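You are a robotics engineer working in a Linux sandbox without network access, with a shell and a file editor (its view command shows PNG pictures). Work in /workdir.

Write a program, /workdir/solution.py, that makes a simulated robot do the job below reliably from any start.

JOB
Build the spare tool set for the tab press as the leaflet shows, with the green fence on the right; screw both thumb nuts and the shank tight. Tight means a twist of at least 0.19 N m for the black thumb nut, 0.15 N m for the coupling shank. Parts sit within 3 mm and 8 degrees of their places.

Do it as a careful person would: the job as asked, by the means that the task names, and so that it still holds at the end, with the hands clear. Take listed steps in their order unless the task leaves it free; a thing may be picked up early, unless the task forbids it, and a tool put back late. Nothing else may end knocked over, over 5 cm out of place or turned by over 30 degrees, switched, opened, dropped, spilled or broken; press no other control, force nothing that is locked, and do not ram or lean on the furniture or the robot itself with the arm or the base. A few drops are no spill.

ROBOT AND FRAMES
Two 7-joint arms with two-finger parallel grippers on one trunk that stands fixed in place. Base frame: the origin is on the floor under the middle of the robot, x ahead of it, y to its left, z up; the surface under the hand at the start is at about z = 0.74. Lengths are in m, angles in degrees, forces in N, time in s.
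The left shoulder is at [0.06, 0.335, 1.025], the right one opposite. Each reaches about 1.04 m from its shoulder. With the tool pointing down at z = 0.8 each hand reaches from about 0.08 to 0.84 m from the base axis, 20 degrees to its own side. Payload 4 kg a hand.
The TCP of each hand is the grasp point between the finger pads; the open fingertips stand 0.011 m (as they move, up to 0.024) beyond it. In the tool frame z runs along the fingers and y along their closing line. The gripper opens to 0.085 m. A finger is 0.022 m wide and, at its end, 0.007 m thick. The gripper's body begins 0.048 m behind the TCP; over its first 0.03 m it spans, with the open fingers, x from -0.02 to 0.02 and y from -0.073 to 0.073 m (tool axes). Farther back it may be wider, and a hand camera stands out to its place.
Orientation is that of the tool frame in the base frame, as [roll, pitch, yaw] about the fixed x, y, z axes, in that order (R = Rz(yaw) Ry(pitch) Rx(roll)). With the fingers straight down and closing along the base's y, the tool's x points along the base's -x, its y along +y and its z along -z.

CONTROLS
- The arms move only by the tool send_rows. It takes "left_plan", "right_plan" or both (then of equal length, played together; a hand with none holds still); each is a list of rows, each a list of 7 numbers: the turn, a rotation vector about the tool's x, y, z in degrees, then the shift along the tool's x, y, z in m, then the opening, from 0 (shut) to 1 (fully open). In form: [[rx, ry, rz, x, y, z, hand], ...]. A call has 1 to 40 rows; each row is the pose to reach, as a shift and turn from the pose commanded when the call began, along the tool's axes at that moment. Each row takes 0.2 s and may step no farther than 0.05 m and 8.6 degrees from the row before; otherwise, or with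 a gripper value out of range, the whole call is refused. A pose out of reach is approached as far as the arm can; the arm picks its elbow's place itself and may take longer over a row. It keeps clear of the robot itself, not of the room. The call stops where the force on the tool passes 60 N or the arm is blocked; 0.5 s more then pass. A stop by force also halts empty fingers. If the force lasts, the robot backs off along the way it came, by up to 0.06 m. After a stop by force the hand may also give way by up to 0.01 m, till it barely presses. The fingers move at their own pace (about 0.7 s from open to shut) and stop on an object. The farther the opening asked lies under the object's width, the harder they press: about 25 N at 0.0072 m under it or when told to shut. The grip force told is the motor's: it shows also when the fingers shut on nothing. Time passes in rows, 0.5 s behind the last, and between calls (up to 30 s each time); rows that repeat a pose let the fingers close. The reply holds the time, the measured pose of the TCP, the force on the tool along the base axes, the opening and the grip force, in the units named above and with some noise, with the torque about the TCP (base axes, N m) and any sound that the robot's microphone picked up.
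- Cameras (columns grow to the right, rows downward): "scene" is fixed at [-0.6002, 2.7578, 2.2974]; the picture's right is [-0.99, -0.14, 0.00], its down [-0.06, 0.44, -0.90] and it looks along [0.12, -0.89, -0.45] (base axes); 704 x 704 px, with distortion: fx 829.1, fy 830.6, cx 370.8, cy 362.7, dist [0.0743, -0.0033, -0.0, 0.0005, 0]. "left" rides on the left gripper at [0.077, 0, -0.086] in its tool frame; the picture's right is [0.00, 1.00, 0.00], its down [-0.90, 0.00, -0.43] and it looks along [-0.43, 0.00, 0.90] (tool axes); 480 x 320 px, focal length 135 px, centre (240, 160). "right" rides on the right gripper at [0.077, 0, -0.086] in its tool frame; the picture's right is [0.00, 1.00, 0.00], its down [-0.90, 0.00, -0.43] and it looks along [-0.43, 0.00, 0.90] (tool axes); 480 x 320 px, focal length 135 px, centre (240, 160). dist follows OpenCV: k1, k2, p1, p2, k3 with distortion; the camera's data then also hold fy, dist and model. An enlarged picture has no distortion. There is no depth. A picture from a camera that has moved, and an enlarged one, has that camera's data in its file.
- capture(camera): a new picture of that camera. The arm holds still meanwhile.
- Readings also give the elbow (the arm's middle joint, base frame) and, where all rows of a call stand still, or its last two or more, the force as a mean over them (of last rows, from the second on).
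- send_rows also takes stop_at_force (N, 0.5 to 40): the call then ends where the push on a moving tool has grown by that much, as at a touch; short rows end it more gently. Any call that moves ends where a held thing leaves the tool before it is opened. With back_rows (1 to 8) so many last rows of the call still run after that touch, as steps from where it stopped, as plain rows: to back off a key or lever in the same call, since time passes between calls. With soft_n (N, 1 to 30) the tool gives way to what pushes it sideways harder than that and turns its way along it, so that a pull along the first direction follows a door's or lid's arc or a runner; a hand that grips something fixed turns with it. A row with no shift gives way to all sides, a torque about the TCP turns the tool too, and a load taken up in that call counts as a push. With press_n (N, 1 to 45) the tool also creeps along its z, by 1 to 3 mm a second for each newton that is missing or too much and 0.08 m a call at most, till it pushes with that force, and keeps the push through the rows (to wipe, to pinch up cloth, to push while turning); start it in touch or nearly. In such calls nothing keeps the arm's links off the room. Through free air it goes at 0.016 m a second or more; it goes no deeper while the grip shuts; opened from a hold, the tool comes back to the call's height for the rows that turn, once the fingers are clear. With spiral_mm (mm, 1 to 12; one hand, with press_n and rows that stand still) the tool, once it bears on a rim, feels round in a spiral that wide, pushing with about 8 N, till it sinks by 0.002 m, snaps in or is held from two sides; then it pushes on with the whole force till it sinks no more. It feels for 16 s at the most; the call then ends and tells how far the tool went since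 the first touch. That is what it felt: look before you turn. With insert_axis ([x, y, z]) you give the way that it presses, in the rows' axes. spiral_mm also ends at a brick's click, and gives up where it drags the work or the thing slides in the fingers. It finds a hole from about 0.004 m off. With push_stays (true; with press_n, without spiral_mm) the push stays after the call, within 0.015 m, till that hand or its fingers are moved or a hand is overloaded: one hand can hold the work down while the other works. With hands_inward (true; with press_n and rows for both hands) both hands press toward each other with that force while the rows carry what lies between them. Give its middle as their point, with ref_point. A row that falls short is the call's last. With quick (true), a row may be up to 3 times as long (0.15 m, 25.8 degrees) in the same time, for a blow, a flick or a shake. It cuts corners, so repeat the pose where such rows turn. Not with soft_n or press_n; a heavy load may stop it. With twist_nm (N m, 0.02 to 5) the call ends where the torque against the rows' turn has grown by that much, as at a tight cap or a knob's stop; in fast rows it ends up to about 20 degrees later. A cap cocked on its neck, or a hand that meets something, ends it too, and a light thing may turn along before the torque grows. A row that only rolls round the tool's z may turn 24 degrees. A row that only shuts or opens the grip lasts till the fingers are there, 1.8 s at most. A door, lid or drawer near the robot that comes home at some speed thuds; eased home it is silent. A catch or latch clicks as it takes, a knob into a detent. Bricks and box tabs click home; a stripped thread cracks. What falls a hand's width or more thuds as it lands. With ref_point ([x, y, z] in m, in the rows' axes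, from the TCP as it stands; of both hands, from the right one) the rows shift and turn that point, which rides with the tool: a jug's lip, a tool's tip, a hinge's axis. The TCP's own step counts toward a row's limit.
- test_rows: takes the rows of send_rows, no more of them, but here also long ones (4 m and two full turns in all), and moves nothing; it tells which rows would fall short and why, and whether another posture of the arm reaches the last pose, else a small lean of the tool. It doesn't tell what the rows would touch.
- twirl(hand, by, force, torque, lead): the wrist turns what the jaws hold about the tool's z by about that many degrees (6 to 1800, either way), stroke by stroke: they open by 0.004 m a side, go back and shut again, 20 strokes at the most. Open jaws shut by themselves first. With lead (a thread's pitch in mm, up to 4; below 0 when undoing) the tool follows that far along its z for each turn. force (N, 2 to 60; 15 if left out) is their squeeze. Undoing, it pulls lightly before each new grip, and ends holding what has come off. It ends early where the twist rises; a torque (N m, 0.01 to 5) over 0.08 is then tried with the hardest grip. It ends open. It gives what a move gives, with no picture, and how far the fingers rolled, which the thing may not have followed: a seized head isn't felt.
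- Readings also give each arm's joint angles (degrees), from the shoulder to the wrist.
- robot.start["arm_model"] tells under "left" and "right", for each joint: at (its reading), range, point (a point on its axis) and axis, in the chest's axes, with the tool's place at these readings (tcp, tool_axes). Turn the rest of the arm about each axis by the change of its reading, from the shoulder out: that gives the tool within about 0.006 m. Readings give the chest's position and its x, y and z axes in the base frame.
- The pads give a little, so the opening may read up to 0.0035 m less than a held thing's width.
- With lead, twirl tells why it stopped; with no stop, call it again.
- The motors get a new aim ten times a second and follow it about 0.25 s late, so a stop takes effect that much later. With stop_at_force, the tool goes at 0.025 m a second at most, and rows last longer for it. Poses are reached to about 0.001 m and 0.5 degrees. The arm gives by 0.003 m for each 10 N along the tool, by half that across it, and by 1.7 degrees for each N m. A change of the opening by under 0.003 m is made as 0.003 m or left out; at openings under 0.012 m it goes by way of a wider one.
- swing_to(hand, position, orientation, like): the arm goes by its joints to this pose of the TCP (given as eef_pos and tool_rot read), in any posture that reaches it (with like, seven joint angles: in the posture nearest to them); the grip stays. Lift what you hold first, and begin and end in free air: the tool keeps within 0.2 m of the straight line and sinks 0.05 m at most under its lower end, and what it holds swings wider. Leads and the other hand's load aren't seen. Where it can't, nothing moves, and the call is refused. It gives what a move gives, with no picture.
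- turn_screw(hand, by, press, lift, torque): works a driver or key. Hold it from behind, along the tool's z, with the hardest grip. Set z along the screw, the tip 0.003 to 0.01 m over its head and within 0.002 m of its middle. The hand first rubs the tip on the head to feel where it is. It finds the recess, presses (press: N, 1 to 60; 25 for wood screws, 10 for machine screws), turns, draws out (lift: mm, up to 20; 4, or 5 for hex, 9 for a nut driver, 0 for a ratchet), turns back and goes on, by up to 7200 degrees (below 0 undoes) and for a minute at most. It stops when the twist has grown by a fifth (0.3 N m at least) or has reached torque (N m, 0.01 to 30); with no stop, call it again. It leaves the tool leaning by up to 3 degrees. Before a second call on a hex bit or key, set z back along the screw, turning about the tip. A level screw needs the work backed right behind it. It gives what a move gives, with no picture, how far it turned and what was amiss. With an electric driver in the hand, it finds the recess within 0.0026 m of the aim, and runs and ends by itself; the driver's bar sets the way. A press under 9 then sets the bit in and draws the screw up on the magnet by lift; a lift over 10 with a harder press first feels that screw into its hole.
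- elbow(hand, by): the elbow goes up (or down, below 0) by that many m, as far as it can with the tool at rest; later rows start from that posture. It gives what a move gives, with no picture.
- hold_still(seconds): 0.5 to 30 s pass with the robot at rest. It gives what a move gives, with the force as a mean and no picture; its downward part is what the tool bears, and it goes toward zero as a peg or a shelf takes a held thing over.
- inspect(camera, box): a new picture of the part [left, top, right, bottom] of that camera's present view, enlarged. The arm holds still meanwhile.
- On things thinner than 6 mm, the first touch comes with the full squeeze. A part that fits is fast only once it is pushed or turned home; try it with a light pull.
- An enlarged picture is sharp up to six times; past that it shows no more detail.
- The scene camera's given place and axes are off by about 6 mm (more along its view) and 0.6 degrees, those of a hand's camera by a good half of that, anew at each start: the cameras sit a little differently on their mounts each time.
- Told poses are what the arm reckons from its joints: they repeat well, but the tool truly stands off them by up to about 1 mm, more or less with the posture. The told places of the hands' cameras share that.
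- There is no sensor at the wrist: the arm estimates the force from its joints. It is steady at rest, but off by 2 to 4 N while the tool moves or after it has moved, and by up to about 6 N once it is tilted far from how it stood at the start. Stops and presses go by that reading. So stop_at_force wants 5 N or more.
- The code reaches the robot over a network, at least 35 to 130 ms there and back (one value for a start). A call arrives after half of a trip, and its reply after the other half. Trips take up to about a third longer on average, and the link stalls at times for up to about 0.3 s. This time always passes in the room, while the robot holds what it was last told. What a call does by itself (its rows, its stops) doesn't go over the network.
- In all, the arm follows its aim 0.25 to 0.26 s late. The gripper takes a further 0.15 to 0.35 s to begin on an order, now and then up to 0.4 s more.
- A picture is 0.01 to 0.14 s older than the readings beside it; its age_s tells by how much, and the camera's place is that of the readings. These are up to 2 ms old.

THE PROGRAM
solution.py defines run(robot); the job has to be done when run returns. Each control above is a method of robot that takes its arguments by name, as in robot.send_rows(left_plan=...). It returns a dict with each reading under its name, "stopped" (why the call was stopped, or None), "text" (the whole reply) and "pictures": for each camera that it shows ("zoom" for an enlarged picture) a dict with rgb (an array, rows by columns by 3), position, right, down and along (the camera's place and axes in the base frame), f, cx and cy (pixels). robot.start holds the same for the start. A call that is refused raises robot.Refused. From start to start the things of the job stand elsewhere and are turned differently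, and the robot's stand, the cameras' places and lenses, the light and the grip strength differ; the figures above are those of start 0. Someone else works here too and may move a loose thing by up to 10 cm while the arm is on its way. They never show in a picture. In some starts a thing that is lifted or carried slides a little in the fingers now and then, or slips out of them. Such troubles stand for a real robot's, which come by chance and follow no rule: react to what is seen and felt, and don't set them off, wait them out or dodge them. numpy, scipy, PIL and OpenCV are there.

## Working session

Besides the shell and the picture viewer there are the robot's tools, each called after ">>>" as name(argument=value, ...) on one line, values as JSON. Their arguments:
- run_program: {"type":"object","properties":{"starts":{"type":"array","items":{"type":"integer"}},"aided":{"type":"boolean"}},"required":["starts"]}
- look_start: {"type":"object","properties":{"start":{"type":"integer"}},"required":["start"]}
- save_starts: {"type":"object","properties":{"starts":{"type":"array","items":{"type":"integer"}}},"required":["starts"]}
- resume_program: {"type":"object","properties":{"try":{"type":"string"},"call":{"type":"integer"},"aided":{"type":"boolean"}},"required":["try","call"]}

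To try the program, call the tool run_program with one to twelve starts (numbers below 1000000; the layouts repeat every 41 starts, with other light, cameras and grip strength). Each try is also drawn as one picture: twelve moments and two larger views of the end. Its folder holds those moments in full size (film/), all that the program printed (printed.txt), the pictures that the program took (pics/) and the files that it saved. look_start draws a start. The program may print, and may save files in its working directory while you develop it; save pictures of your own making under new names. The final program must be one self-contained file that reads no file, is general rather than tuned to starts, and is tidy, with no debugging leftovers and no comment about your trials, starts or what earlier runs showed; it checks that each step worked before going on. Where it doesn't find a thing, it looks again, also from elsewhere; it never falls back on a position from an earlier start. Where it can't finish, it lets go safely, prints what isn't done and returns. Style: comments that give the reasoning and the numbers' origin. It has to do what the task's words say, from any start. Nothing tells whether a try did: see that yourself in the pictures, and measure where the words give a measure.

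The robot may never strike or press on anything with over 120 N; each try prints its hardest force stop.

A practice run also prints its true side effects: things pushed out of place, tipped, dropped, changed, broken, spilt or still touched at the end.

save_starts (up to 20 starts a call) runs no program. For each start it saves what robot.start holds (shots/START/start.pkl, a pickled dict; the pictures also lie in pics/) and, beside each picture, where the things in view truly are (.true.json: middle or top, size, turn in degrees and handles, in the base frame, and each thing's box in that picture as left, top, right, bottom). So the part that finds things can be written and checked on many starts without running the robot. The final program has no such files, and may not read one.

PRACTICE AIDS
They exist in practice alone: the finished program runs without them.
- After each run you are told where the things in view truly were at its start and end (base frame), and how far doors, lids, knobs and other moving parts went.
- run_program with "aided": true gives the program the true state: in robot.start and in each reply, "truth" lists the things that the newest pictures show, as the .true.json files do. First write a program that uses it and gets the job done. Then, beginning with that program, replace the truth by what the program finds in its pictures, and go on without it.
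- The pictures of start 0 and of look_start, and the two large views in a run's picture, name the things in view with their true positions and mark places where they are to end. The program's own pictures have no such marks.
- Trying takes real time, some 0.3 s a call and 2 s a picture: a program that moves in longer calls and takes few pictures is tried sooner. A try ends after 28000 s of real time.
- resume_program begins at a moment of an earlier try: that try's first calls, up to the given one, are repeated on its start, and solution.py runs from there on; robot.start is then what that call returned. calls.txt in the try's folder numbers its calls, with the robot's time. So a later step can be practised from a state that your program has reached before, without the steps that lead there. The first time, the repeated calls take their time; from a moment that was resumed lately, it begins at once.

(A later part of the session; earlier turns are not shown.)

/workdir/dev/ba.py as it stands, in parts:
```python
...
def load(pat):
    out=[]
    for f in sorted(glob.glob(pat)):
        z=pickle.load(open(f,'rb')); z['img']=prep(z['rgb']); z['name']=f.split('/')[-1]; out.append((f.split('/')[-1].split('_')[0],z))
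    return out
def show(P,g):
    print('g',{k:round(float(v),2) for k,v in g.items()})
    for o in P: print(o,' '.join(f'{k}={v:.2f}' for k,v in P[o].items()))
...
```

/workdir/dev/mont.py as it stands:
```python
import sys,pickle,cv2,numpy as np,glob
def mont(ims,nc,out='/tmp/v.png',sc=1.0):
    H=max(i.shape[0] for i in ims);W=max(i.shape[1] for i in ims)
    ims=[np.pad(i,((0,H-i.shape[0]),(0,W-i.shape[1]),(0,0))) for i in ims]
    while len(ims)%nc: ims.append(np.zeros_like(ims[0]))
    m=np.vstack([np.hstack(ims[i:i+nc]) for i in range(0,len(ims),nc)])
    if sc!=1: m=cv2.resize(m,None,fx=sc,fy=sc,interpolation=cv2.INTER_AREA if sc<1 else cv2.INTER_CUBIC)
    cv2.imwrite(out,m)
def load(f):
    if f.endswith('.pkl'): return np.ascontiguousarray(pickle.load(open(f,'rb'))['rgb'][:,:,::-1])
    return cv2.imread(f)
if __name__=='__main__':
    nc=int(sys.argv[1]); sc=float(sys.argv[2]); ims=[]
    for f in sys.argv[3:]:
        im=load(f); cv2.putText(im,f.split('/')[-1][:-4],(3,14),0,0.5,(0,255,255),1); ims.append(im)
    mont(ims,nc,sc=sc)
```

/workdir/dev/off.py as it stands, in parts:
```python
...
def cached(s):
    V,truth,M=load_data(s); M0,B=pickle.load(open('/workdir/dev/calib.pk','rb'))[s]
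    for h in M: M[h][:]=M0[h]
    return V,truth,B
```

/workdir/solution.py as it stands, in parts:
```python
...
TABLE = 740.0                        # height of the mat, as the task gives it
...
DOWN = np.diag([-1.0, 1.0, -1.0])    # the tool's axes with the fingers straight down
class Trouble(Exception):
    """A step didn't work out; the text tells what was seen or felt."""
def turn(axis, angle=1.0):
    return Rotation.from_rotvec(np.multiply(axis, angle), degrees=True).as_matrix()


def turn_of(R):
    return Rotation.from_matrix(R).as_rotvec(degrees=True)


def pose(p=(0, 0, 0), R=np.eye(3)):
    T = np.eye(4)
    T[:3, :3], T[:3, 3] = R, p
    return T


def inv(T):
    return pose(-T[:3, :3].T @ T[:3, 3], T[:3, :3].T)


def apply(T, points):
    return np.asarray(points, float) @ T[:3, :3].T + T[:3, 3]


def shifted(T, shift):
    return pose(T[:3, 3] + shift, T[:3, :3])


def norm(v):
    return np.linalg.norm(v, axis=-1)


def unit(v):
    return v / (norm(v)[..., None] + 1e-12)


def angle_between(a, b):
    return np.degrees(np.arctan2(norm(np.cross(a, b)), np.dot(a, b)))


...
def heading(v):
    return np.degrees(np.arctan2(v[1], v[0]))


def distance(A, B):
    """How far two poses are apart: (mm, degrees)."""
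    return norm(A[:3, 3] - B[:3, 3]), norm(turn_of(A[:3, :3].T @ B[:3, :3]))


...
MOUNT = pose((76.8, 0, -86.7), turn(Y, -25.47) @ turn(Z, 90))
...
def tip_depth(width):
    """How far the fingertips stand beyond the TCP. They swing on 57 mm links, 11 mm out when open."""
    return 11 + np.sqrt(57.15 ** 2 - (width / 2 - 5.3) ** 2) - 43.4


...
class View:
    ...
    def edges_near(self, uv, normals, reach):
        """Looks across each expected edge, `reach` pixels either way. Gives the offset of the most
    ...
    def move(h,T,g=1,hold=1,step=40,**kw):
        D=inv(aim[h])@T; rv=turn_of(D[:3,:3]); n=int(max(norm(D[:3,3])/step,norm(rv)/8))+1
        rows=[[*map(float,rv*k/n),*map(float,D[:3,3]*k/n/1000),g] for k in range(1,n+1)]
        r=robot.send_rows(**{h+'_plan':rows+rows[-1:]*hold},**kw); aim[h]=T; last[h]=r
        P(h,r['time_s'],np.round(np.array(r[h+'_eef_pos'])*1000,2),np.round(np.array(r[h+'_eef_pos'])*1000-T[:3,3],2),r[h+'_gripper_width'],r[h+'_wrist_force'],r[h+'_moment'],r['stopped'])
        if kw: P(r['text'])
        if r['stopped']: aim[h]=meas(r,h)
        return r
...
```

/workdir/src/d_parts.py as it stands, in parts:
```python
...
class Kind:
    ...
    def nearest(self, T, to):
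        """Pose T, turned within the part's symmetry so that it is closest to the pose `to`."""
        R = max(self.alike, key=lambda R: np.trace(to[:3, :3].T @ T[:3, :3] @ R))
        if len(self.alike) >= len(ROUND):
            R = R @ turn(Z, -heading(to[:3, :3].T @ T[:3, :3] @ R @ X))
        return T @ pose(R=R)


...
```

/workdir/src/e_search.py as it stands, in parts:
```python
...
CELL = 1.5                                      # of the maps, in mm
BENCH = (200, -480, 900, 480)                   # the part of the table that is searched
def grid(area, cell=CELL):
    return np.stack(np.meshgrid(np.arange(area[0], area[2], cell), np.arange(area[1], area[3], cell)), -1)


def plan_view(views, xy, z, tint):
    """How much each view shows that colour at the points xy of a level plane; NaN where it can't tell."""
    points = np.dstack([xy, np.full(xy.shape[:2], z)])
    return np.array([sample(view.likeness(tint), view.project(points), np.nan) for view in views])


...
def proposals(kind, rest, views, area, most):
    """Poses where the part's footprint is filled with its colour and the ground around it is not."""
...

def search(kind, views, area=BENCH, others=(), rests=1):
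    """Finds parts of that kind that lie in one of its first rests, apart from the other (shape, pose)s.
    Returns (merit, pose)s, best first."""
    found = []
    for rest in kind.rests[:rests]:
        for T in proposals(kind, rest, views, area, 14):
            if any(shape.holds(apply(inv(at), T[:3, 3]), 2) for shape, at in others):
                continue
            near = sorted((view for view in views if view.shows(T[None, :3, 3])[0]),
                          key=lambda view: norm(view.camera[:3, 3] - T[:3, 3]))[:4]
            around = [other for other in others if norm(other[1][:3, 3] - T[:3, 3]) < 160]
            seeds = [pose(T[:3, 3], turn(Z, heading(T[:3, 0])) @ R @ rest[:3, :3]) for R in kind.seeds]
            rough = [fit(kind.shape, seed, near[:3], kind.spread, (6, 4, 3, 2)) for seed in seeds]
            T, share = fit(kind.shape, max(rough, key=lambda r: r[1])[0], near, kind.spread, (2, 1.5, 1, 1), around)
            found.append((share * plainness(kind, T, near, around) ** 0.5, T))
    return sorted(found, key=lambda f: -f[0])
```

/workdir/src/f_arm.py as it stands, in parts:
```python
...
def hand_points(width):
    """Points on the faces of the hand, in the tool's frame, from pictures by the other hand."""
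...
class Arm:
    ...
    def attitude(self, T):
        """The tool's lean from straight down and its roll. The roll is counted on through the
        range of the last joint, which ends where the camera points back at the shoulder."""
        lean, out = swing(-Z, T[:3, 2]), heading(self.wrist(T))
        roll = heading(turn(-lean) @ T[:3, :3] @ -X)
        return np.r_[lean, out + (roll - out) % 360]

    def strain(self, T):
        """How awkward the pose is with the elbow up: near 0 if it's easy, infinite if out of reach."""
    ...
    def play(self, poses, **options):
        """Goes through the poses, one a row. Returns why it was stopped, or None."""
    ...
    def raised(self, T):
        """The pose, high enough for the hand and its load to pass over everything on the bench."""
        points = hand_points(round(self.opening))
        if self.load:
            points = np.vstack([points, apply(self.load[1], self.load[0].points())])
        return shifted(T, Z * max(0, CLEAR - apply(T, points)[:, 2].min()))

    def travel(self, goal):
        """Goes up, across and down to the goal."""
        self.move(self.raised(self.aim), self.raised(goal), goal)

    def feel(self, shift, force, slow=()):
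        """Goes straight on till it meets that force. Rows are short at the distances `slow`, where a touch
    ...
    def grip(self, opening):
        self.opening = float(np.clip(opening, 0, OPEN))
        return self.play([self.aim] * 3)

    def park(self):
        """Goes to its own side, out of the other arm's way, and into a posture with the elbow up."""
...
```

```bash
cd /workdir; cat > src/g_bench.py <<'E'
# ---------------------------------------------------------------------------------------------
# What is where on the bench, and how to take hold of it
# ---------------------------------------------------------------------------------------------

class Part:
    def __init__(self, kind, T):
        self.kind, self.T = kind, T


def cells(points, cell=CELL):
    """The rows and columns of a map of the bench that lie under the points."""
    index = np.round((points[..., :2].clip(BENCH[:2], np.array(BENCH[2:]) - 2 * cell) - BENCH[:2]) / cell).astype(int)
    return index[..., 1], index[..., 0]


def grown(heights, radius):
    return cv2.dilate(heights, cv2.getStructuringElement(cv2.MORPH_ELLIPSE, (2 * radius + 1,) * 2))


def height_map(things, cell=CELL):
    """How high the (shape, pose)s stand over the mat."""
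    heights = np.zeros(grid(BENCH, cell).shape[:2], np.float32)
    solids = [apply(T, corners) for shape, T in things for corners in shape.corners]
    for corners in sorted(solids, key=lambda corners: corners[:, 2].max()):
        outline = ((corners[:, :2] - BENCH[:2]) / cell * 16).astype(np.int32)
        cv2.fillConvexPoly(heights, cv2.convexHull(outline), float(corners[:, 2].max() - TABLE), shift=4)
    return heights


def clutter_map(views, things):
    """How high things other than the known ones may stand: as high as no view sees the mat through them."""
    xy = grid(BENCH)
    heights, standing = np.zeros(xy.shape[:2], np.float32), True
    for z in range(3, 64, 10):
        standing = standing & ~(plan_view(views, xy, TABLE + z, MAT) > 0.4).any(0)
        heights[cv2.morphologyEx(standing.astype(np.uint8), cv2.MORPH_OPEN, np.ones((3, 3))) > 0] = z + 5
    # What is wide and higher still is taken to lean away as the leaflets do, at 58 degrees.
    slope = 30 + 1.6 * CELL * cv2.distanceTransform((heights > 0).astype(np.uint8), cv2.DIST_L2, 5)
    heights = np.where(standing, slope, np.minimum(heights, slope))
    for shape, T in things:
        # Under a part that is off the mat there is its holder: in nobody's way, but no free ground either.
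        near = grown(height_map([(shape, T)]), 5) > 0
        heights[near] = heights[near].clip(max=float(apply(T, shape.points())[:, 2].min() > TABLE + 2.5))
    return heights


class Room:
    """Tells how close the hand comes to the table, the known things and the clutter."""

    def __init__(self, things, clutter):
        known = height_map(things, 1.0)
        self.tight, self.wide, self.clutter = grown(known, 1), grown(known, 5), grown(clutter, 1)

    def cost(self, T, opening):
        """0 with room to spare, 10 or more if the hand would touch something known."""
        points = apply(T, hand_points(round(opening)))
        fine, over = cells(points, 1.0), points[:, 2] - TABLE
        touching = np.count_nonzero(self.tight[fine] > over - 0.6)
        return (10 * (touching > 0) + 0.3 * np.sqrt(touching) + 0.1 * np.sqrt(np.count_nonzero(self.wide[fine] > over))
                + 0.25 * np.sqrt(np.count_nonzero(self.clutter[cells(points)] > over + 2)))


# A grasp: the pinch, the tool's pose in the part's frame, that pose once the pads have brought the part
# into line with them, and whether the part can be built in as it is then held.
Grasp = collections.namedtuple("Grasp", "pinch tool settled final")
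STEEPEST = 62                                    # at more of a lean the wrist comes near the table


def lean_of(T):
    return angle_between(T[:3, 2], -Z)


def backed(T, way):
    return shifted(T, -way * T[:3, 2])


def grasps(kind, T):
    """The ways to take a part that lies at T, each with what speaks against it."""
    found = {}
    for pinch, R, sign, tilt in itertools.product(kind.pinches, kind.alike, (1, -1), range(0, 360, 15)):
        line = sign * pinch.line
        along = turn(line, tilt) @ (X if line[2] else -Z)
        tool = pose(R=R) @ pose(pinch.middle, np.array([np.cross(line, along), line, along]).T)
        if lean_of(T @ tool) <= STEEPEST and abs((T @ tool)[2, 1]) < 0.8:
            found[pinch.width, *tool.round(2).ravel() + 0] = pinch, tool, tilt == 0 and pinch is kind.pinches[0]
    for pinch, middle, final in found.values():
        tip, half = tip_depth(pinch.width), pinch.width / 2 + 8
        # The hand may also lean across the pads: to reach farther, or to keep a finger off the table.
        for skew in (0, 6, -6, 12, -12, 18, -18, 24, -24) if abs((T @ middle)[2, 1]) < 0.1 or kind is RAM else [0]:
            tool = middle @ pose(R=turn(X, skew))
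            corners = apply(T @ tool, [(x, y, pinch.beyond) for x in (-11, 11) for y in (-half, half)])
            short = max(0, TABLE + 1.2 - corners[:, 2].min()) / max(0.3, -(T @ tool)[2, 2])
            if short < max(1, pinch.beyond + 3.5) and lean_of(T @ tool) <= STEEPEST:
                depth = tip - pinch.beyond + short
                cost = (lean_of(T @ tool) / 40) ** 2 + (3 + abs(skew) / 3 if skew else 0) + short / 8
                yield cost, Grasp(pinch, backed(tool, depth), backed(middle, depth), final)


def openings(pinch):
    return [min(OPEN, pinch.width + spare) for spare in (14, 7)]


def ways_to_take(arms, part, room):
    """The (cost, arm, grasp, opening)s with which an arm can take the part, best first."""
    ways = []
    for cost, grasp in grasps(part.kind, part.T):
        T = part.T @ grasp.tool
        strains = [max(arm.strain(T), arm.strain(shifted(T, 30 * Z)), arm.strain(backed(T, 30))) for arm in arms]
        hand = apply(grasp.settled, hand_points(round(grasp.pinch.width + 3)))
        if min(strains) < np.inf and not part.kind.shape.holds(hand).any():
            crowding, opening = min((room.cost(T, o) + 0.5 * i, o) for i, o in enumerate(openings(grasp.pinch)))
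            ways += [(cost + crowding + strain, arm, grasp, opening) for arm, strain in zip(arms, strains)
                     if strain < np.inf]
    return sorted(ways, key=lambda way: way[0])


def way_to_build(arm, grasp, step, base, room):
    """The cost and the tool's pose for building the part in, as the grasp holds it."""
    best = np.inf, None
    for R in step.kind.alike if grasp.final else ():
        T = base @ step.place @ pose(R=R) @ grasp.settled
        if lean_of(T) < 5:
            cost = max(arm.strain(T), arm.strain(shifted(T, (step.drop + 10) * Z)))
            if cost < best[0]:
                # Some places are so narrow that the maps can't tell; there this only picks the best turn.
                best = min(best, (cost + room.cost(T, grasp.pinch.width + 4) / 4, T), key=lambda b: b[0])
    return best


def free_spots(kind, things, clutter):
    """A few level poses on the mat, in front of both arms, around which the part would have room."""
    taken = (height_map(things) > 0) | (clutter > 0)
    space = CELL * cv2.distanceTransform((~taken).astype(np.uint8), cv2.DIST_L2, 5)
    outline, spots = kind.shape.points() * (1, 1, 0), []
    outline = np.vstack([outline, outline * 0.5, outline * (0, 1, 0)])
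    for xy in grid((290, -260, 660, 261), 20).reshape(-1, 2):
        for yaw in range(0, 180, 30):
            spot = pose((*xy, 0), turn(Z, yaw))
            spots.append((min(space[cells(apply(spot, outline))].min(), 55) - norm(xy - (450, 0)) / 20, spot))
    chosen = []
    for _, spot in sorted(spots, key=lambda s: -s[0])[:400]:
        if len(chosen) < 14 and all(np.any(np.greater(distance(spot, other), (70, 20))) for other in chosen):
            chosen.append(spot)
    return chosen + [spot @ pose(R=turn(Z, 180)) for spot in chosen]


def uprightness(kind, T):
    """By how many degrees a part that lies at T has to be turned up to be built in."""
    return min(angle_between(T[:3, :3] @ R @ Z, Z) for R in kind.alike)


E
cat > src/h_job.py <<'E'
# ---------------------------------------------------------------------------------------------
# The job
# ---------------------------------------------------------------------------------------------

class Lost(Trouble):
    """A thing isn't where it was thought to be."""


def around(shape, T, margin):
    """The corners of a box round the shape."""
    points = shape.points()
    return apply(T, list(itertools.product(*zip(points.min(0) - margin, points.max(0) + margin))))


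class Job:
    def __init__(self, robot):
        self.arms = [Arm(robot, "left", 1), Arm(robot, "right", -1)]
        self.base = None
        self.built = []                          # the steps that are done
        self.loose = []                          # the parts that lie about
        self.clutter = None

    def assembly(self):
        return [(BASE.shape, self.base)] + [(step.kind.shape, self.base @ step.place) for step in self.built]

    def things(self, but=None):
        return self.assembly() + [(part.kind.shape, part.T) for part in self.loose if part is not but]

    def use(self, arm):
        for other in self.arms:
            if other is not arm:
                other.park()

    # ---- Looking ----

    def survey(self):
        """Looks the bench over with both hands, and finds the base and the parts that are still needed."""
        views = []
        for arm in sorted(self.arms, key=lambda arm: arm.parked):
            self.use(arm)
            for x, y in [(x, 310) for x in (370, 500, 630, 730)] + [(x, 100) for x in (730, 630, 500, 370)]:
                # The camera is on the far side and 300 mm up; the box is what the fingers leave free.
                camera = pose((x, y * arm.side, TABLE + 300), turn(Y, -8) @ turn(Z, 180) @ DOWN)
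                arm.travel(camera @ pose(-MOUNT[:3, 3]))
                views.append(arm.look(box=(120, 8, 360, 168)))
        if self.base is None:
            merit, self.base = max(search(BASE, views), key=lambda found: found[0], default=(0, None))
            for arm in sorted(self.arms, key=lambda arm: arm.parked):
                self.calibrate(arm)
        self.take_stock(views)

    def calibrate(self, arm):
        """The told mounts are a few mm off; pictures of the base from all round give the true one."""
        self.use(arm)
        away = (self.base[:3, 3] - arm.shoulder) * (1, 1, 0)
        frame = pose(self.base[:3, 3] - unit(away) * max(0, norm(away) - 600), turn(Z, heading(away)))
        views = []
        for place, lean, roll in (((-60, 0, 190), (0, 0, 0), 180), ((30, 0, 140), (0, 0, 0), 100),
                                  ((0, -30, 150), (0, -18, 0), 45), ((0, 50, 150), (-20, 0, 0), 150),
                                  ((0, -50, 150), (20, 0, 0), 220), ((0, 0, 140), (0, 0, 0), 300)):
            arm.travel(arm.raised(frame @ pose(place, turn(lean) @ turn(Z, roll) @ DOWN)))
            views.append(arm.look(apply(self.base, list(itertools.product((-92, 92), (-67, 67), (0, 15))))))
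        self.base, share = calibrate(BASE.shape, self.base, views)
        if share < 0.45:
            raise Trouble("the base isn't seen well enough")

    def take_stock(self, views):
        needed = collections.Counter(step.kind for step in STEPS[len(self.built):])
        found = []
        for kind, count in needed.items():
            these = search(kind, views, kind.rests[:1], self.assembly())
            if sum(merit > 0.35 for merit, _ in these) < count:
                these += search(kind, views, kind.rests[1:], self.assembly())
            found += [(merit, Part(kind, T)) for merit, T in these if merit > 0.12]
        self.loose = []
        for _, part in sorted(found, key=lambda f: -f[0]):
            taken = any(other.kind.shape.holds(apply(inv(other.T), part.T[:3, 3]), 1)
                        or part.kind.shape.holds(apply(inv(part.T), other.T[:3, 3]), 1) for other in self.loose)
            if needed[part.kind] and not taken:
                needed[part.kind] -= 1
                self.loose.append(part)
        self.clutter = clutter_map(views, self.things())

    def see_held(self, arm, kind, guesses, others=()):
        """Measures how the part sits in the hand."""
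        view = arm.look(around(kind.shape, arm.pose @ guesses[0], 8))
        axes = view.tool[:3, :3]

        def best(starts, spread, reaches):
            return max((fit(kind.shape, view.tool @ G, [view], spread, reaches, others, axes) for G in starts),
                       key=lambda result: result[1])

        # One picture tells depth poorly, so the part is taken not to have slid unless that fits worse.
        T, share = best(guesses, (2, 0.6, 0.4, 0.4, 1.5, 1), (2.5, 2, 1.5, 1, 0.7, 0.5, 0.5))
        slides = [pose((0, 0, z)) @ pose(G[:3, 3], turn(Y, a) @ G[:3, :3])
                  for G in guesses for z in (0, 5) for a in (0, -12, 12)]
        slid, better = best(slides, (8, 0.8, 8, 2, 20, 2), (5, 4, 3, 2, 1.5, 1, 0.7, 0.5, 0.5))
        if better > share + 0.08:
            T, share = slid, better
        if share < 0.3:
            raise Lost(f"the {kind.name} isn't seen in the hand")
        arm.load = kind.shape, inv(view.tool) @ T

    def see_base(self, arm, near, others=()):
        """Measures the base with the same camera, in the same posture, as the part that is to go on it."""
        points = apply(self.base, (near[:3, 3] * (1, 1, 0) + list(itertools.product((-60, 60), (-60, 60), (15, 50))))
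                       .clip((-90, -65, 0), (90, 65, 90)))
        view = arm.look(points)
        whole = merged([(BASE.shape, pose())] + [(step.kind.shape, step.place) for step in self.built])
        T, share = fit(BASE.shape, self.base, [view], (5, 5, 0.5, 0.05, 0.05, 3), (3, 2, 1.5, 1, 0.7, 0.5, 0.5),
                       self.assembly()[1:] + list(others))
        if share < 0.35:
            raise Lost("the base isn't where it was")
        self.base = T
        return view

    # ---- Planning ----

    def plan(self, step):
        """Gives the part, the arm, the grasp, the opening, and the part's pose on the mat if it has to
        be put down on the way: to turn it up, to bring it into reach, or to change hands."""
        parts = [part for part in self.loose if part.kind is step.kind]
        if not parts:
            raise Lost(f"no {step.kind.name} is found")
        set_room = Room(self.assembly(), self.clutter * 0)
        options, ways = [], {}
        for part in parts:
            ways[part] = ways_to_take(self.arms, part, Room(self.things(part), self.clutter))
            for cost, arm, grasp, opening in [way for way in ways[part] if way[2].final][:12]:
                more, goal = way_to_build(arm, grasp, step, self.base, set_room)
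                options.append((cost + more + 0.5 * arm.parked, part, arm, grasp, opening, goal, False))
        if min((option[0] for option in options), default=np.inf) > 7:
            for part in parts:
                options += self.detours(part, ways[part], step, set_room)
        best = min(options, key=lambda option: option[0], default=[np.inf])
        if best[0] == np.inf:
            raise Trouble(f"no way is found to take the {step.kind.name}")
        return best[1:]

    def detours(self, part, ways, step, set_room):
        kind, options = part.kind, []
        room, spots = Room(self.things(part), self.clutter), free_spots(kind, self.things(part), self.clutter)
        builds = {}
        for cost, grasp in grasps(kind, kind.rests[0] if kind is not SHANK else kind.rests[1]):
            if grasp.final and cost < 1:
                builds[len(builds)] = grasp, [way_to_build(arm, grasp, step, self.base, set_room)[0]
                                              for arm in self.arms]

        @functools.lru_cache(None)
        def onward(spot, rest):
            T = spots[spot] @ kind.rests[rest]
            if uprightness(kind, T) > 1:
                return 10 + uprightness(kind, T) / 10
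            return min(arm.strain(T @ grasp.tool) + cost for grasp, costs in builds.values()
                       for arm, cost in zip(self.arms, costs))

        seen = collections.Counter()
        for cost, arm, grasp, opening in ways:
            key = arm, grasp.pinch.width, *np.round((part.T @ grasp.settled)[2, :3], 1) + 0
            seen[key] += 1
            if seen[key] > 1 or cost > ways[0][0] + 6:
                continue
            holds = {(rest, *np.round((T @ pose(R=R) @ grasp.settled)[2], 1) + 0): T @ pose(R=R) @ grasp.settled
                     for rest, T in enumerate(kind.rests) for R in kind.alike}
            for (rest, *_), hold in holds.items():
                if lean_of(hold) <= STEEPEST and abs(hold[2, 1]) < 0.2:
                    for spot in range(len(spots)):
                        T = spots[spot] @ hold
                        more = max(arm.strain(T), arm.strain(backed(T, 30))) + (lean_of(T) / 40) ** 2
                        if more < np.inf:
                            options.append((cost + more + 3 + onward(spot, rest) + spot % 14 / 10,
                                            part, arm, grasp, opening, T, True))
        best = []
        for cost, *rest in sorted(options, key=lambda option: option[0]):
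            if best and cost > min(b[0] for b in best):
                break
            best.append((cost + room.cost(rest[4], rest[3]), *rest))
        return best

    # ---- Handling ----

    def pick(self, part, arm, grasp, opening):
        kind = part.kind
        self.use(arm)
        arm.opening = opening
        arm.travel(arm.raised(backed(part.T @ grasp.tool, 30)))
        view = arm.look(around(kind.shape, part.T, 12))
        T, share = fit(kind.shape, part.T, [view], kind.spread, (6, 4, 3, 2, 1.5, 1, 0.7, 0.5), self.things(part))
        if share < 0.35:
            raise Lost(f"the {kind.name} isn't where it was")
        part.T = T
        goal = T @ grasp.tool
        arm.move(backed(goal, 30))
        went, stopped = arm.feel(30 * goal[:3, 2], 8, [32])
        if went < 27:
            arm.move(backed(goal, 30))
            raise Lost(f"the fingers met something on their way to the {kind.name}")
        guesses = [inv(arm.pose) @ T]
        guesses[0][1, 3] = inv(grasp.settled)[1, 3] if distance(grasp.tool, grasp.settled)[1] < 1 else guesses[0][1, 3]
        if distance(grasp.tool, grasp.settled)[1] > 1:
            guesses.insert(0, inv(grasp.settled))
        arm.grip(0)
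        arm.load = kind.shape, guesses[0]
        if not -4.5 < arm.width - grasp.pinch.width < 6:
            raise Lost(f"the fingers shut on {arm.width:.0f} mm, not on the {kind.name}")
        self.loose.remove(part)
        arm.feel(25 * Z, 25)
        return guesses

    def let_go(self, arm, opening):
        arm.grip(opening)
        arm.load = None
        arm.feel(-25 * arm.aim[:3, 2], 15)

    def put_down(self, arm, kind, goal, grasp, opening, guesses):
        arm.travel(shifted(goal, 25 * Z))
        self.see_held(arm, kind, guesses)
        T = goal @ inv(grasp.settled)
        T = kind.nearest(T, arm.pose @ arm.load[1])
        arm.move(shifted(T @ inv(arm.load[1]), 10 * Z))
        went, stopped = arm.feel(-16 * Z, 6, [10, 14])
        self.loose.append(Part(kind, T))
        self.let_go(arm, opening)

    def build_in(self, arm, step, goal, grasp, guesses):
        kind = step.kind
        arm.travel(shifted(goal, (step.drop + 12) * Z))
        self.see_held(arm, kind, guesses)
        held = arm.pose @ arm.load[1]
        self.see_base(arm, step.place, [(kind.shape, held)])
        goal = kind.nearest(self.base @ step.place, held) @ inv(arm.load[1])
        above = shifted(goal, (step.drop + 2.5) * Z)
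        for _ in range(3):
            arm.move(above @ inv(arm.pose) @ arm.aim)
            off = distance(arm.pose, above)
            if norm((arm.pose - above)[:2, 3]) < 0.3 and off[1] < 0.4:
                break
        way = step.drop + 2.5
        went, stopped = arm.feel(-(way + 3) * Z, 8, [2.5, way, way + 3])
        if kind in (NUT, SHANK):
            self.screw(arm, step)
        elif went < way - 1.5:
            arm.play([arm.aim] * 2, press_n=10, spiral_mm=4)
            went, stopped = arm.feel((goal[2, 3] - 3 - arm.pose[2, 3]) * Z, 10, [0])
            if arm.pose[2, 3] > goal[2, 3] + 1.5:
                raise Trouble(f"the {kind.name} doesn't go down")
        self.let_go(arm, grasp.pinch.width + 3.6)
        arm.move(shifted(arm.aim, 30 * Z))
        view = arm.look(around(kind.shape, self.base @ step.place, 15))
        T, share = fit(kind.shape, kind.nearest(self.base @ step.place, held), [view], (3, 3, 1, 2, 2, 3),
                       (2, 1.5, 1, 0.7, 0.5), self.assembly())
        self.checked = inv(self.base @ step.place) @ kind.nearest(T, self.base @ step.place), share
        self.built.append(step)

    def screw(self, arm, step):
        for _ in range(4):
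            arm.call("twirl", hand=arm.name, by=1800, torque=0.3, lead=1.5)
            arm.aim = arm.pose
            if arm.reply["stopped"]:
                break

    def do(self, step):
        for _ in range(6):
            try:
                part, arm, grasp, opening, goal, detour = self.plan(step)
                guesses = self.pick(part, arm, grasp, opening)
                if detour:
                    self.put_down(arm, part.kind, goal, grasp, opening, guesses)
                else:
                    return self.build_in(arm, step, goal, grasp, guesses)
            except Lost as trouble:
                print(trouble)
                for arm in self.arms:
                    if arm.load:
                        self.let_go(arm, OPEN)
                self.survey()
        raise Trouble("too many tries")


def run(robot):
    job = Job(robot)
    try:
        job.survey()
        for step in STEPS:
            job.do(step)
    except Trouble as trouble:
        print("Not done:", trouble)
    for arm in job.arms:
        arm.park()
E
python3 - <<'E'
s=open('/workdir/src/e_search.py').read()
s=s.replace('''def search(kind, views, area=BENCH, others=(), rests=1):
    """Finds parts of that kind that lie in one of its first rests, apart from the other (shape, pose)s.
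    Returns (merit, pose)s, best first."""
    found = []
    for rest in kind.rests[:rests]:
        for T in proposals(kind, rest, views, area, 14):''','''def search(kind, views, rests, others=()):
    """Finds parts of that kind that lie in one of the rests, apart from the other (shape, pose)s.
    Returns (merit, pose)s, best first."""
    found = []
    for rest in rests:
        for T in proposals(kind, rest, views, BENCH, 14):''')
open('/workdir/src/e_search.py','w').write(s)
s=open('/workdir/src/h_job.py').read()
s=s.replace("search(BASE, views)","search(BASE, views, BASE.rests)").replace('''        whole = merged([(BASE.shape, pose())] + [(step.kind.shape, step.place) for step in self.built])
''','')
open('/workdir/src/h_job.py','w').write(s)
E
cat > dev/tail.py <<'E'


# ======== development only ========
import pickle, time, traceback, os
_L = open('log.txt', 'w'); _t0 = time.time(); _n = [0]; _job = [None]
np.set_printoptions(suppress=True, linewidth=200, precision=2)
def LOG(*a): print(*a, file=_L, flush=True)
def _p6(T): return np.r_[T[:3, 3], turn_of(T[:3, :3])].round(2)
_call = Arm.call
def call(self, control, **kw):
    t = time.time(); r = _call(self, control, **kw); n = self.name; _n[0] += 1; R = self.reply
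    rows = kw.get(n + '_plan'); o = {k: v for k, v in kw.items() if k not in (n + '_plan', 'hand', 'position', 'orientation', 'like')}
    LOG(f"  #{_n[0]} t={R['time_s']} ({time.time()-t:.1f}s) {n[0]} {control if not rows else len(rows)} {o or ''} p={self.pose[:3,3]} att={self.attitude(self.pose).round(0)} w={self.width:.1f} F={R[n+'_wrist_force']} M={R[n+'_moment']} q={[round(x) for x in R[n+'_joint angles']]}", ('STOP ' + r[:160]) if r else '')
    extra = [l for l in R['text'].split('\n') if not l.startswith(('time_s', 'left_', 'right_', 'chest', 'stopped in', 'truth')) and 'joints allow' not in l]
    if extra: LOG('     |', ' | '.join(extra)[:600])
    return r
Arm.call = call
_views = []
_look = Arm.look
def look(self, points=None, box=(0, 0, 480, 320)):
    insp = self.robot.inspect; keep = {}
    class R:
        def inspect(s, **kw): keep['r'] = insp(**kw); return keep['r']
    robot, self.robot = self.robot, R()
    try: v = _look(self, points, box)
    finally: self.robot = robot
    _n[0] += 1; z = keep['r']['pictures']['zoom']; v.rgb = z['rgb']; v.n = _n[0]
    pickle.dump(dict(z, tcp=self.pose[:3, 3], w=self.width, hand=self.name, mount=self.mount.copy()), open(f'v{_n[0]:03d}.pkl', 'wb'))
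    return v
Arm.look = look
def _draw(v, items, others=()):
    im = np.ascontiguousarray(v.rgb[:, :, ::-1]).copy()
    for shape, T in items:
        _, uv, n = v.outline(shape, T, others)
        if not len(uv): continue
        o, st = v.edges_near(uv, n, 3)
        for u, oo, s in zip(uv, o, st): cv2.circle(im, tuple((u * 16).astype(int)), 8, (0, 255, 0) if abs(oo) < 1.5 and s > 0.04 else (0, 0, 255), -1, cv2.LINE_AA, 4)
    return im
_fit = fit; _best = {}
def fit(shape, T, views, spread, reaches=(4, 3, 2, 1.5, 1, 0.7, 0.5, 0.5), others=(), axes=np.eye(3)):
    U, share = _fit(shape, T, views, spread, reaches, others, axes)
    if len(views) == 1 and reaches[-1] < 0.8:
        v = views[0]; key = (v.n, id(shape))
        if share > _best.get(key, -1):
            _best[key] = share; im = _draw(v, [(shape, U)], others); cv2.putText(im, f'{v.n} {share:.2f}', (3, 14), 0, 0.5, (0, 255, 255), 1); cv2.imwrite(f'f{v.n:03d}.jpg', im)
            LOG(f'    fit v{v.n} {share:.2f} moved', np.r_[(U - T)[:3, 3] @ axes, turn_of(U[:3, :3] @ T[:3, :3].T) @ axes], 'spread', spread[2])
    return U, share
def _wrap(name, show):
    f = getattr(Job, name)
    def g(self, *a, **k):
        t = time.time(); _job[0] = self
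        try: r = f(self, *a, **k)
        except Trouble as e: LOG(f'TROUBLE in {name}:', type(e).__name__, e); raise
        LOG(f'{name} [{time.time()-t:.0f}s]', show(self, a, r)); return r
    setattr(Job, name, g)
_wrap('calibrate', lambda s, a, r: f'{a[0].name} base {_p6(s.base)} mount {_p6(inv(MOUNT) @ a[0].mount)}')
_wrap('take_stock', lambda s, a, r: '\n' + '\n'.join(f'   {p.kind.name} {p.T[:3,3].round(0)} yaw {heading(p.T[:3,0]):.0f} up {uprightness(p.kind, p.T):.0f}' for p in s.loose))
_wrap('plan', lambda s, a, r: f'=== {a[0].kind.name} {a[0].place[:3,3]}: from {r[0].T[:3,3].round(0)} {r[1].name} att {r[1].attitude(r[0].T @ r[2].tool).round(0)} skew {distance(r[2].tool, r[2].settled)[1]:.0f} open {r[3]:.0f} to {r[4][:3,3].round(0)} {r[1].attitude(r[4]).round(0)} detour={r[5]}')
_wrap('see_held', lambda s, a, r: f'{a[1].name} vs guess (tool axes) {(a[0].load[1] - a[2][0])[:3,3]} {turn_of(a[0].load[1][:3,:3] @ a[2][0][:3,:3].T)}')
_wrap('see_base', lambda s, a, r: _p6(s.base))
_wrap('build_in', lambda s, a, r: f'RESULT {a[1].kind.name} {_p6(s.checked[0])} {s.checked[1]:.2f}')
def _state():
    j = _job[0]; kinds = [k for k in globals().values() if isinstance(k, Kind)]
    return dict(base=j.base, built=len(j.built), loose=[(p.kind.name, p.T) for p in j.loose], clutter=j.clutter, mounts=[a.mount for a in j.arms], aims=[a.aim for a in j.arms], parked=[a.parked for a in j.arms], openings=[a.opening for a in j.arms], n=_n[0])
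_do = Job.do
def do(self, step):
    _job[0] = self; pickle.dump(_state(), open(f'state{len(self.built):02d}.pk', 'wb')); LOG(f'STEP {len(self.built)} after call {_n[0]}')
    if len(self.built) >= DEV.get('stop', 99): raise Trouble('dev stop')
    return _do(self, step)
Job.do = do
_run = run
def run(robot):
    try: _run(robot)
    except Exception: LOG(traceback.format_exc()); print('CRASH', traceback.format_exc()[-300:])
    LOG(f'END real {time.time()-_t0:.0f}s built', len(_job[0].built) if _job[0] else None); print('built', len(_job[0].built) if _job[0] else None)
E
cat > build.sh <<'E'
#!/bin/bash
# ./build.sh final | ./build.sh dev "dict(stop=3)" [extra.py]
cd /workdir
if [ "$1" = final ]; then cat src/*.py > solution.py; else (cat src/*.py; echo; echo "DEV = ${2:-dict()}"; cat dev/tail.py $3) > solution.py; fi
python3 -m py_compile solution.py && wc -l solution.py
E
chmod +x build.sh; ./build.sh dev "dict(stop=0)"
cd dev; cat > t9.py <<'E'
from off import *
class Rb: start=pickle.load(open('/workdir/shots/0/start.pkl','rb'))
s=int(sys.argv[1]); V,truth,B=cached(s); V=[v for v in V if v.tag=='survey']
j=Job(Rb); j.base=B['left']; t=time.time(); j.take_stock(V); print(time.time()-t)
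cv2.imwrite('/tmp/v.png',np.dstack([j.clutter*3,height_map(j.things())*5+(height_map(j.things())>0)*80,j.clutter*3]).clip(0,255).astype(np.uint8).transpose(1,0,2)[::-1,::-1])
for step in STEPS:
  for k in range(3):
    t=time.time()
    try: r=j.plan(step)
    except Trouble as e: print(e); j.built.append(step); break
    print(f'{time.time()-t:.1f}s {step.kind.name}: from {r[0].T[:3,3].round(0)} {r[1].name} att {r[1].attitude(r[0].T @ r[2].tool).round(0)} skew {distance(r[2].tool, r[2].settled)[1]:.0f} open {r[3]:.0f} to {r[4][:3,3].round(0)} {r[1].attitude(r[4]).round(0)} detour={r[5]}')
    if r[5]: r[0].T=r[4]@inv(r[2].settled)
    else: j.loose.remove(r[0]); j.built.append(step); break
E
python3 t9.py 0
```

```text
1318 solution.py
20.212387800216675
0.4s insulator: from [ 528. -203.  750.] right att [  0.  -0.   0. 286.] skew 0 open 18 to [601.  58. 792.] [  0.   0.  -0. 171.] detour=FalseTraceback (most recent call last):
  File "/workdir/dev/t9.py", line 9, in <module>
    try: r=j.plan(step)
           ~~~~~~^^^^^^
  File "/workdir/src/h_job.py", line 133, in plan
    options += self.detours(part, ways[part], step, set_room)
               ~~~~~~~~~~~~^^^^^^^^^^^^^^^^^^^^^^^^^^^^^^^^^^
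  File "/workdir/src/h_job.py", line 170, in detours
    options.append((cost + more + 3 + onward(spot, rest) + spot % 14 / 10,
                                      ~~~~~~^^^^^^^^^^^^
  File "/workdir/src/h_job.py", line 153, in onward
    return min(arm.strain(T @ grasp.tool) + cost for grasp, costs in builds.values()
               for arm, cost in zip(self.arms, costs))
ValueError: min() iterable argument is empty
```

View /tmp/v.png

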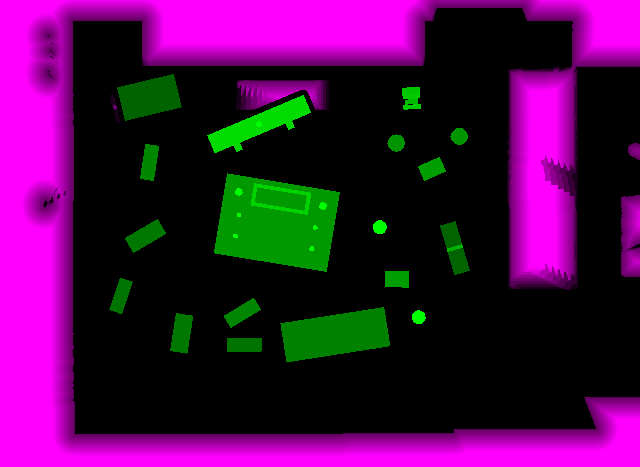

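```bash
cd /workdir; ls; wc -l src/*.py dev/*.py; cat build.sh
```

```text
__pycache__
build.sh
dev
pics
runs
shots
solution.py
src
start0
truth_tab.py
   72 src/a_head.py
  165 src/b_shapes.py
  209 src/c_vision.py
   96 src/d_parts.py
   85 src/e_search.py
  175 src/f_arm.py
  151 src/g_bench.py
  288 src/h_job.py
  102 dev/ba.py
   11 dev/ba2.py
   25 dev/ba3.py
    5 dev/cache.py
   30 dev/collect1.py
   36 dev/collect2.py
   45 dev/dims.py
   65 dev/geo.py
   56 dev/lib0.py
   16 dev/mont.py
   28 dev/off.py
   10 dev/t1.py
    5 dev/t2.py
   16 dev/t3.py
   25 dev/t4.py
   18 dev/t5.py
   24 dev/t6.py
   12 dev/t7.py
   11 dev/t8.py
   13 dev/t9.py
   75 dev/tail.py
 1869 total
#!/bin/bash
# ./build.sh final | ./build.sh dev "dict(stop=3)" [extra.py]
cd /workdir
if [ "$1" = final ]; then cat src/*.py > solution.py; else (cat src/*.py; echo; echo "DEV = ${2:-dict()}"; cat dev/tail.py $3) > solution.py; fi
python3 -m py_compile solution.py && wc -l solution.py
```

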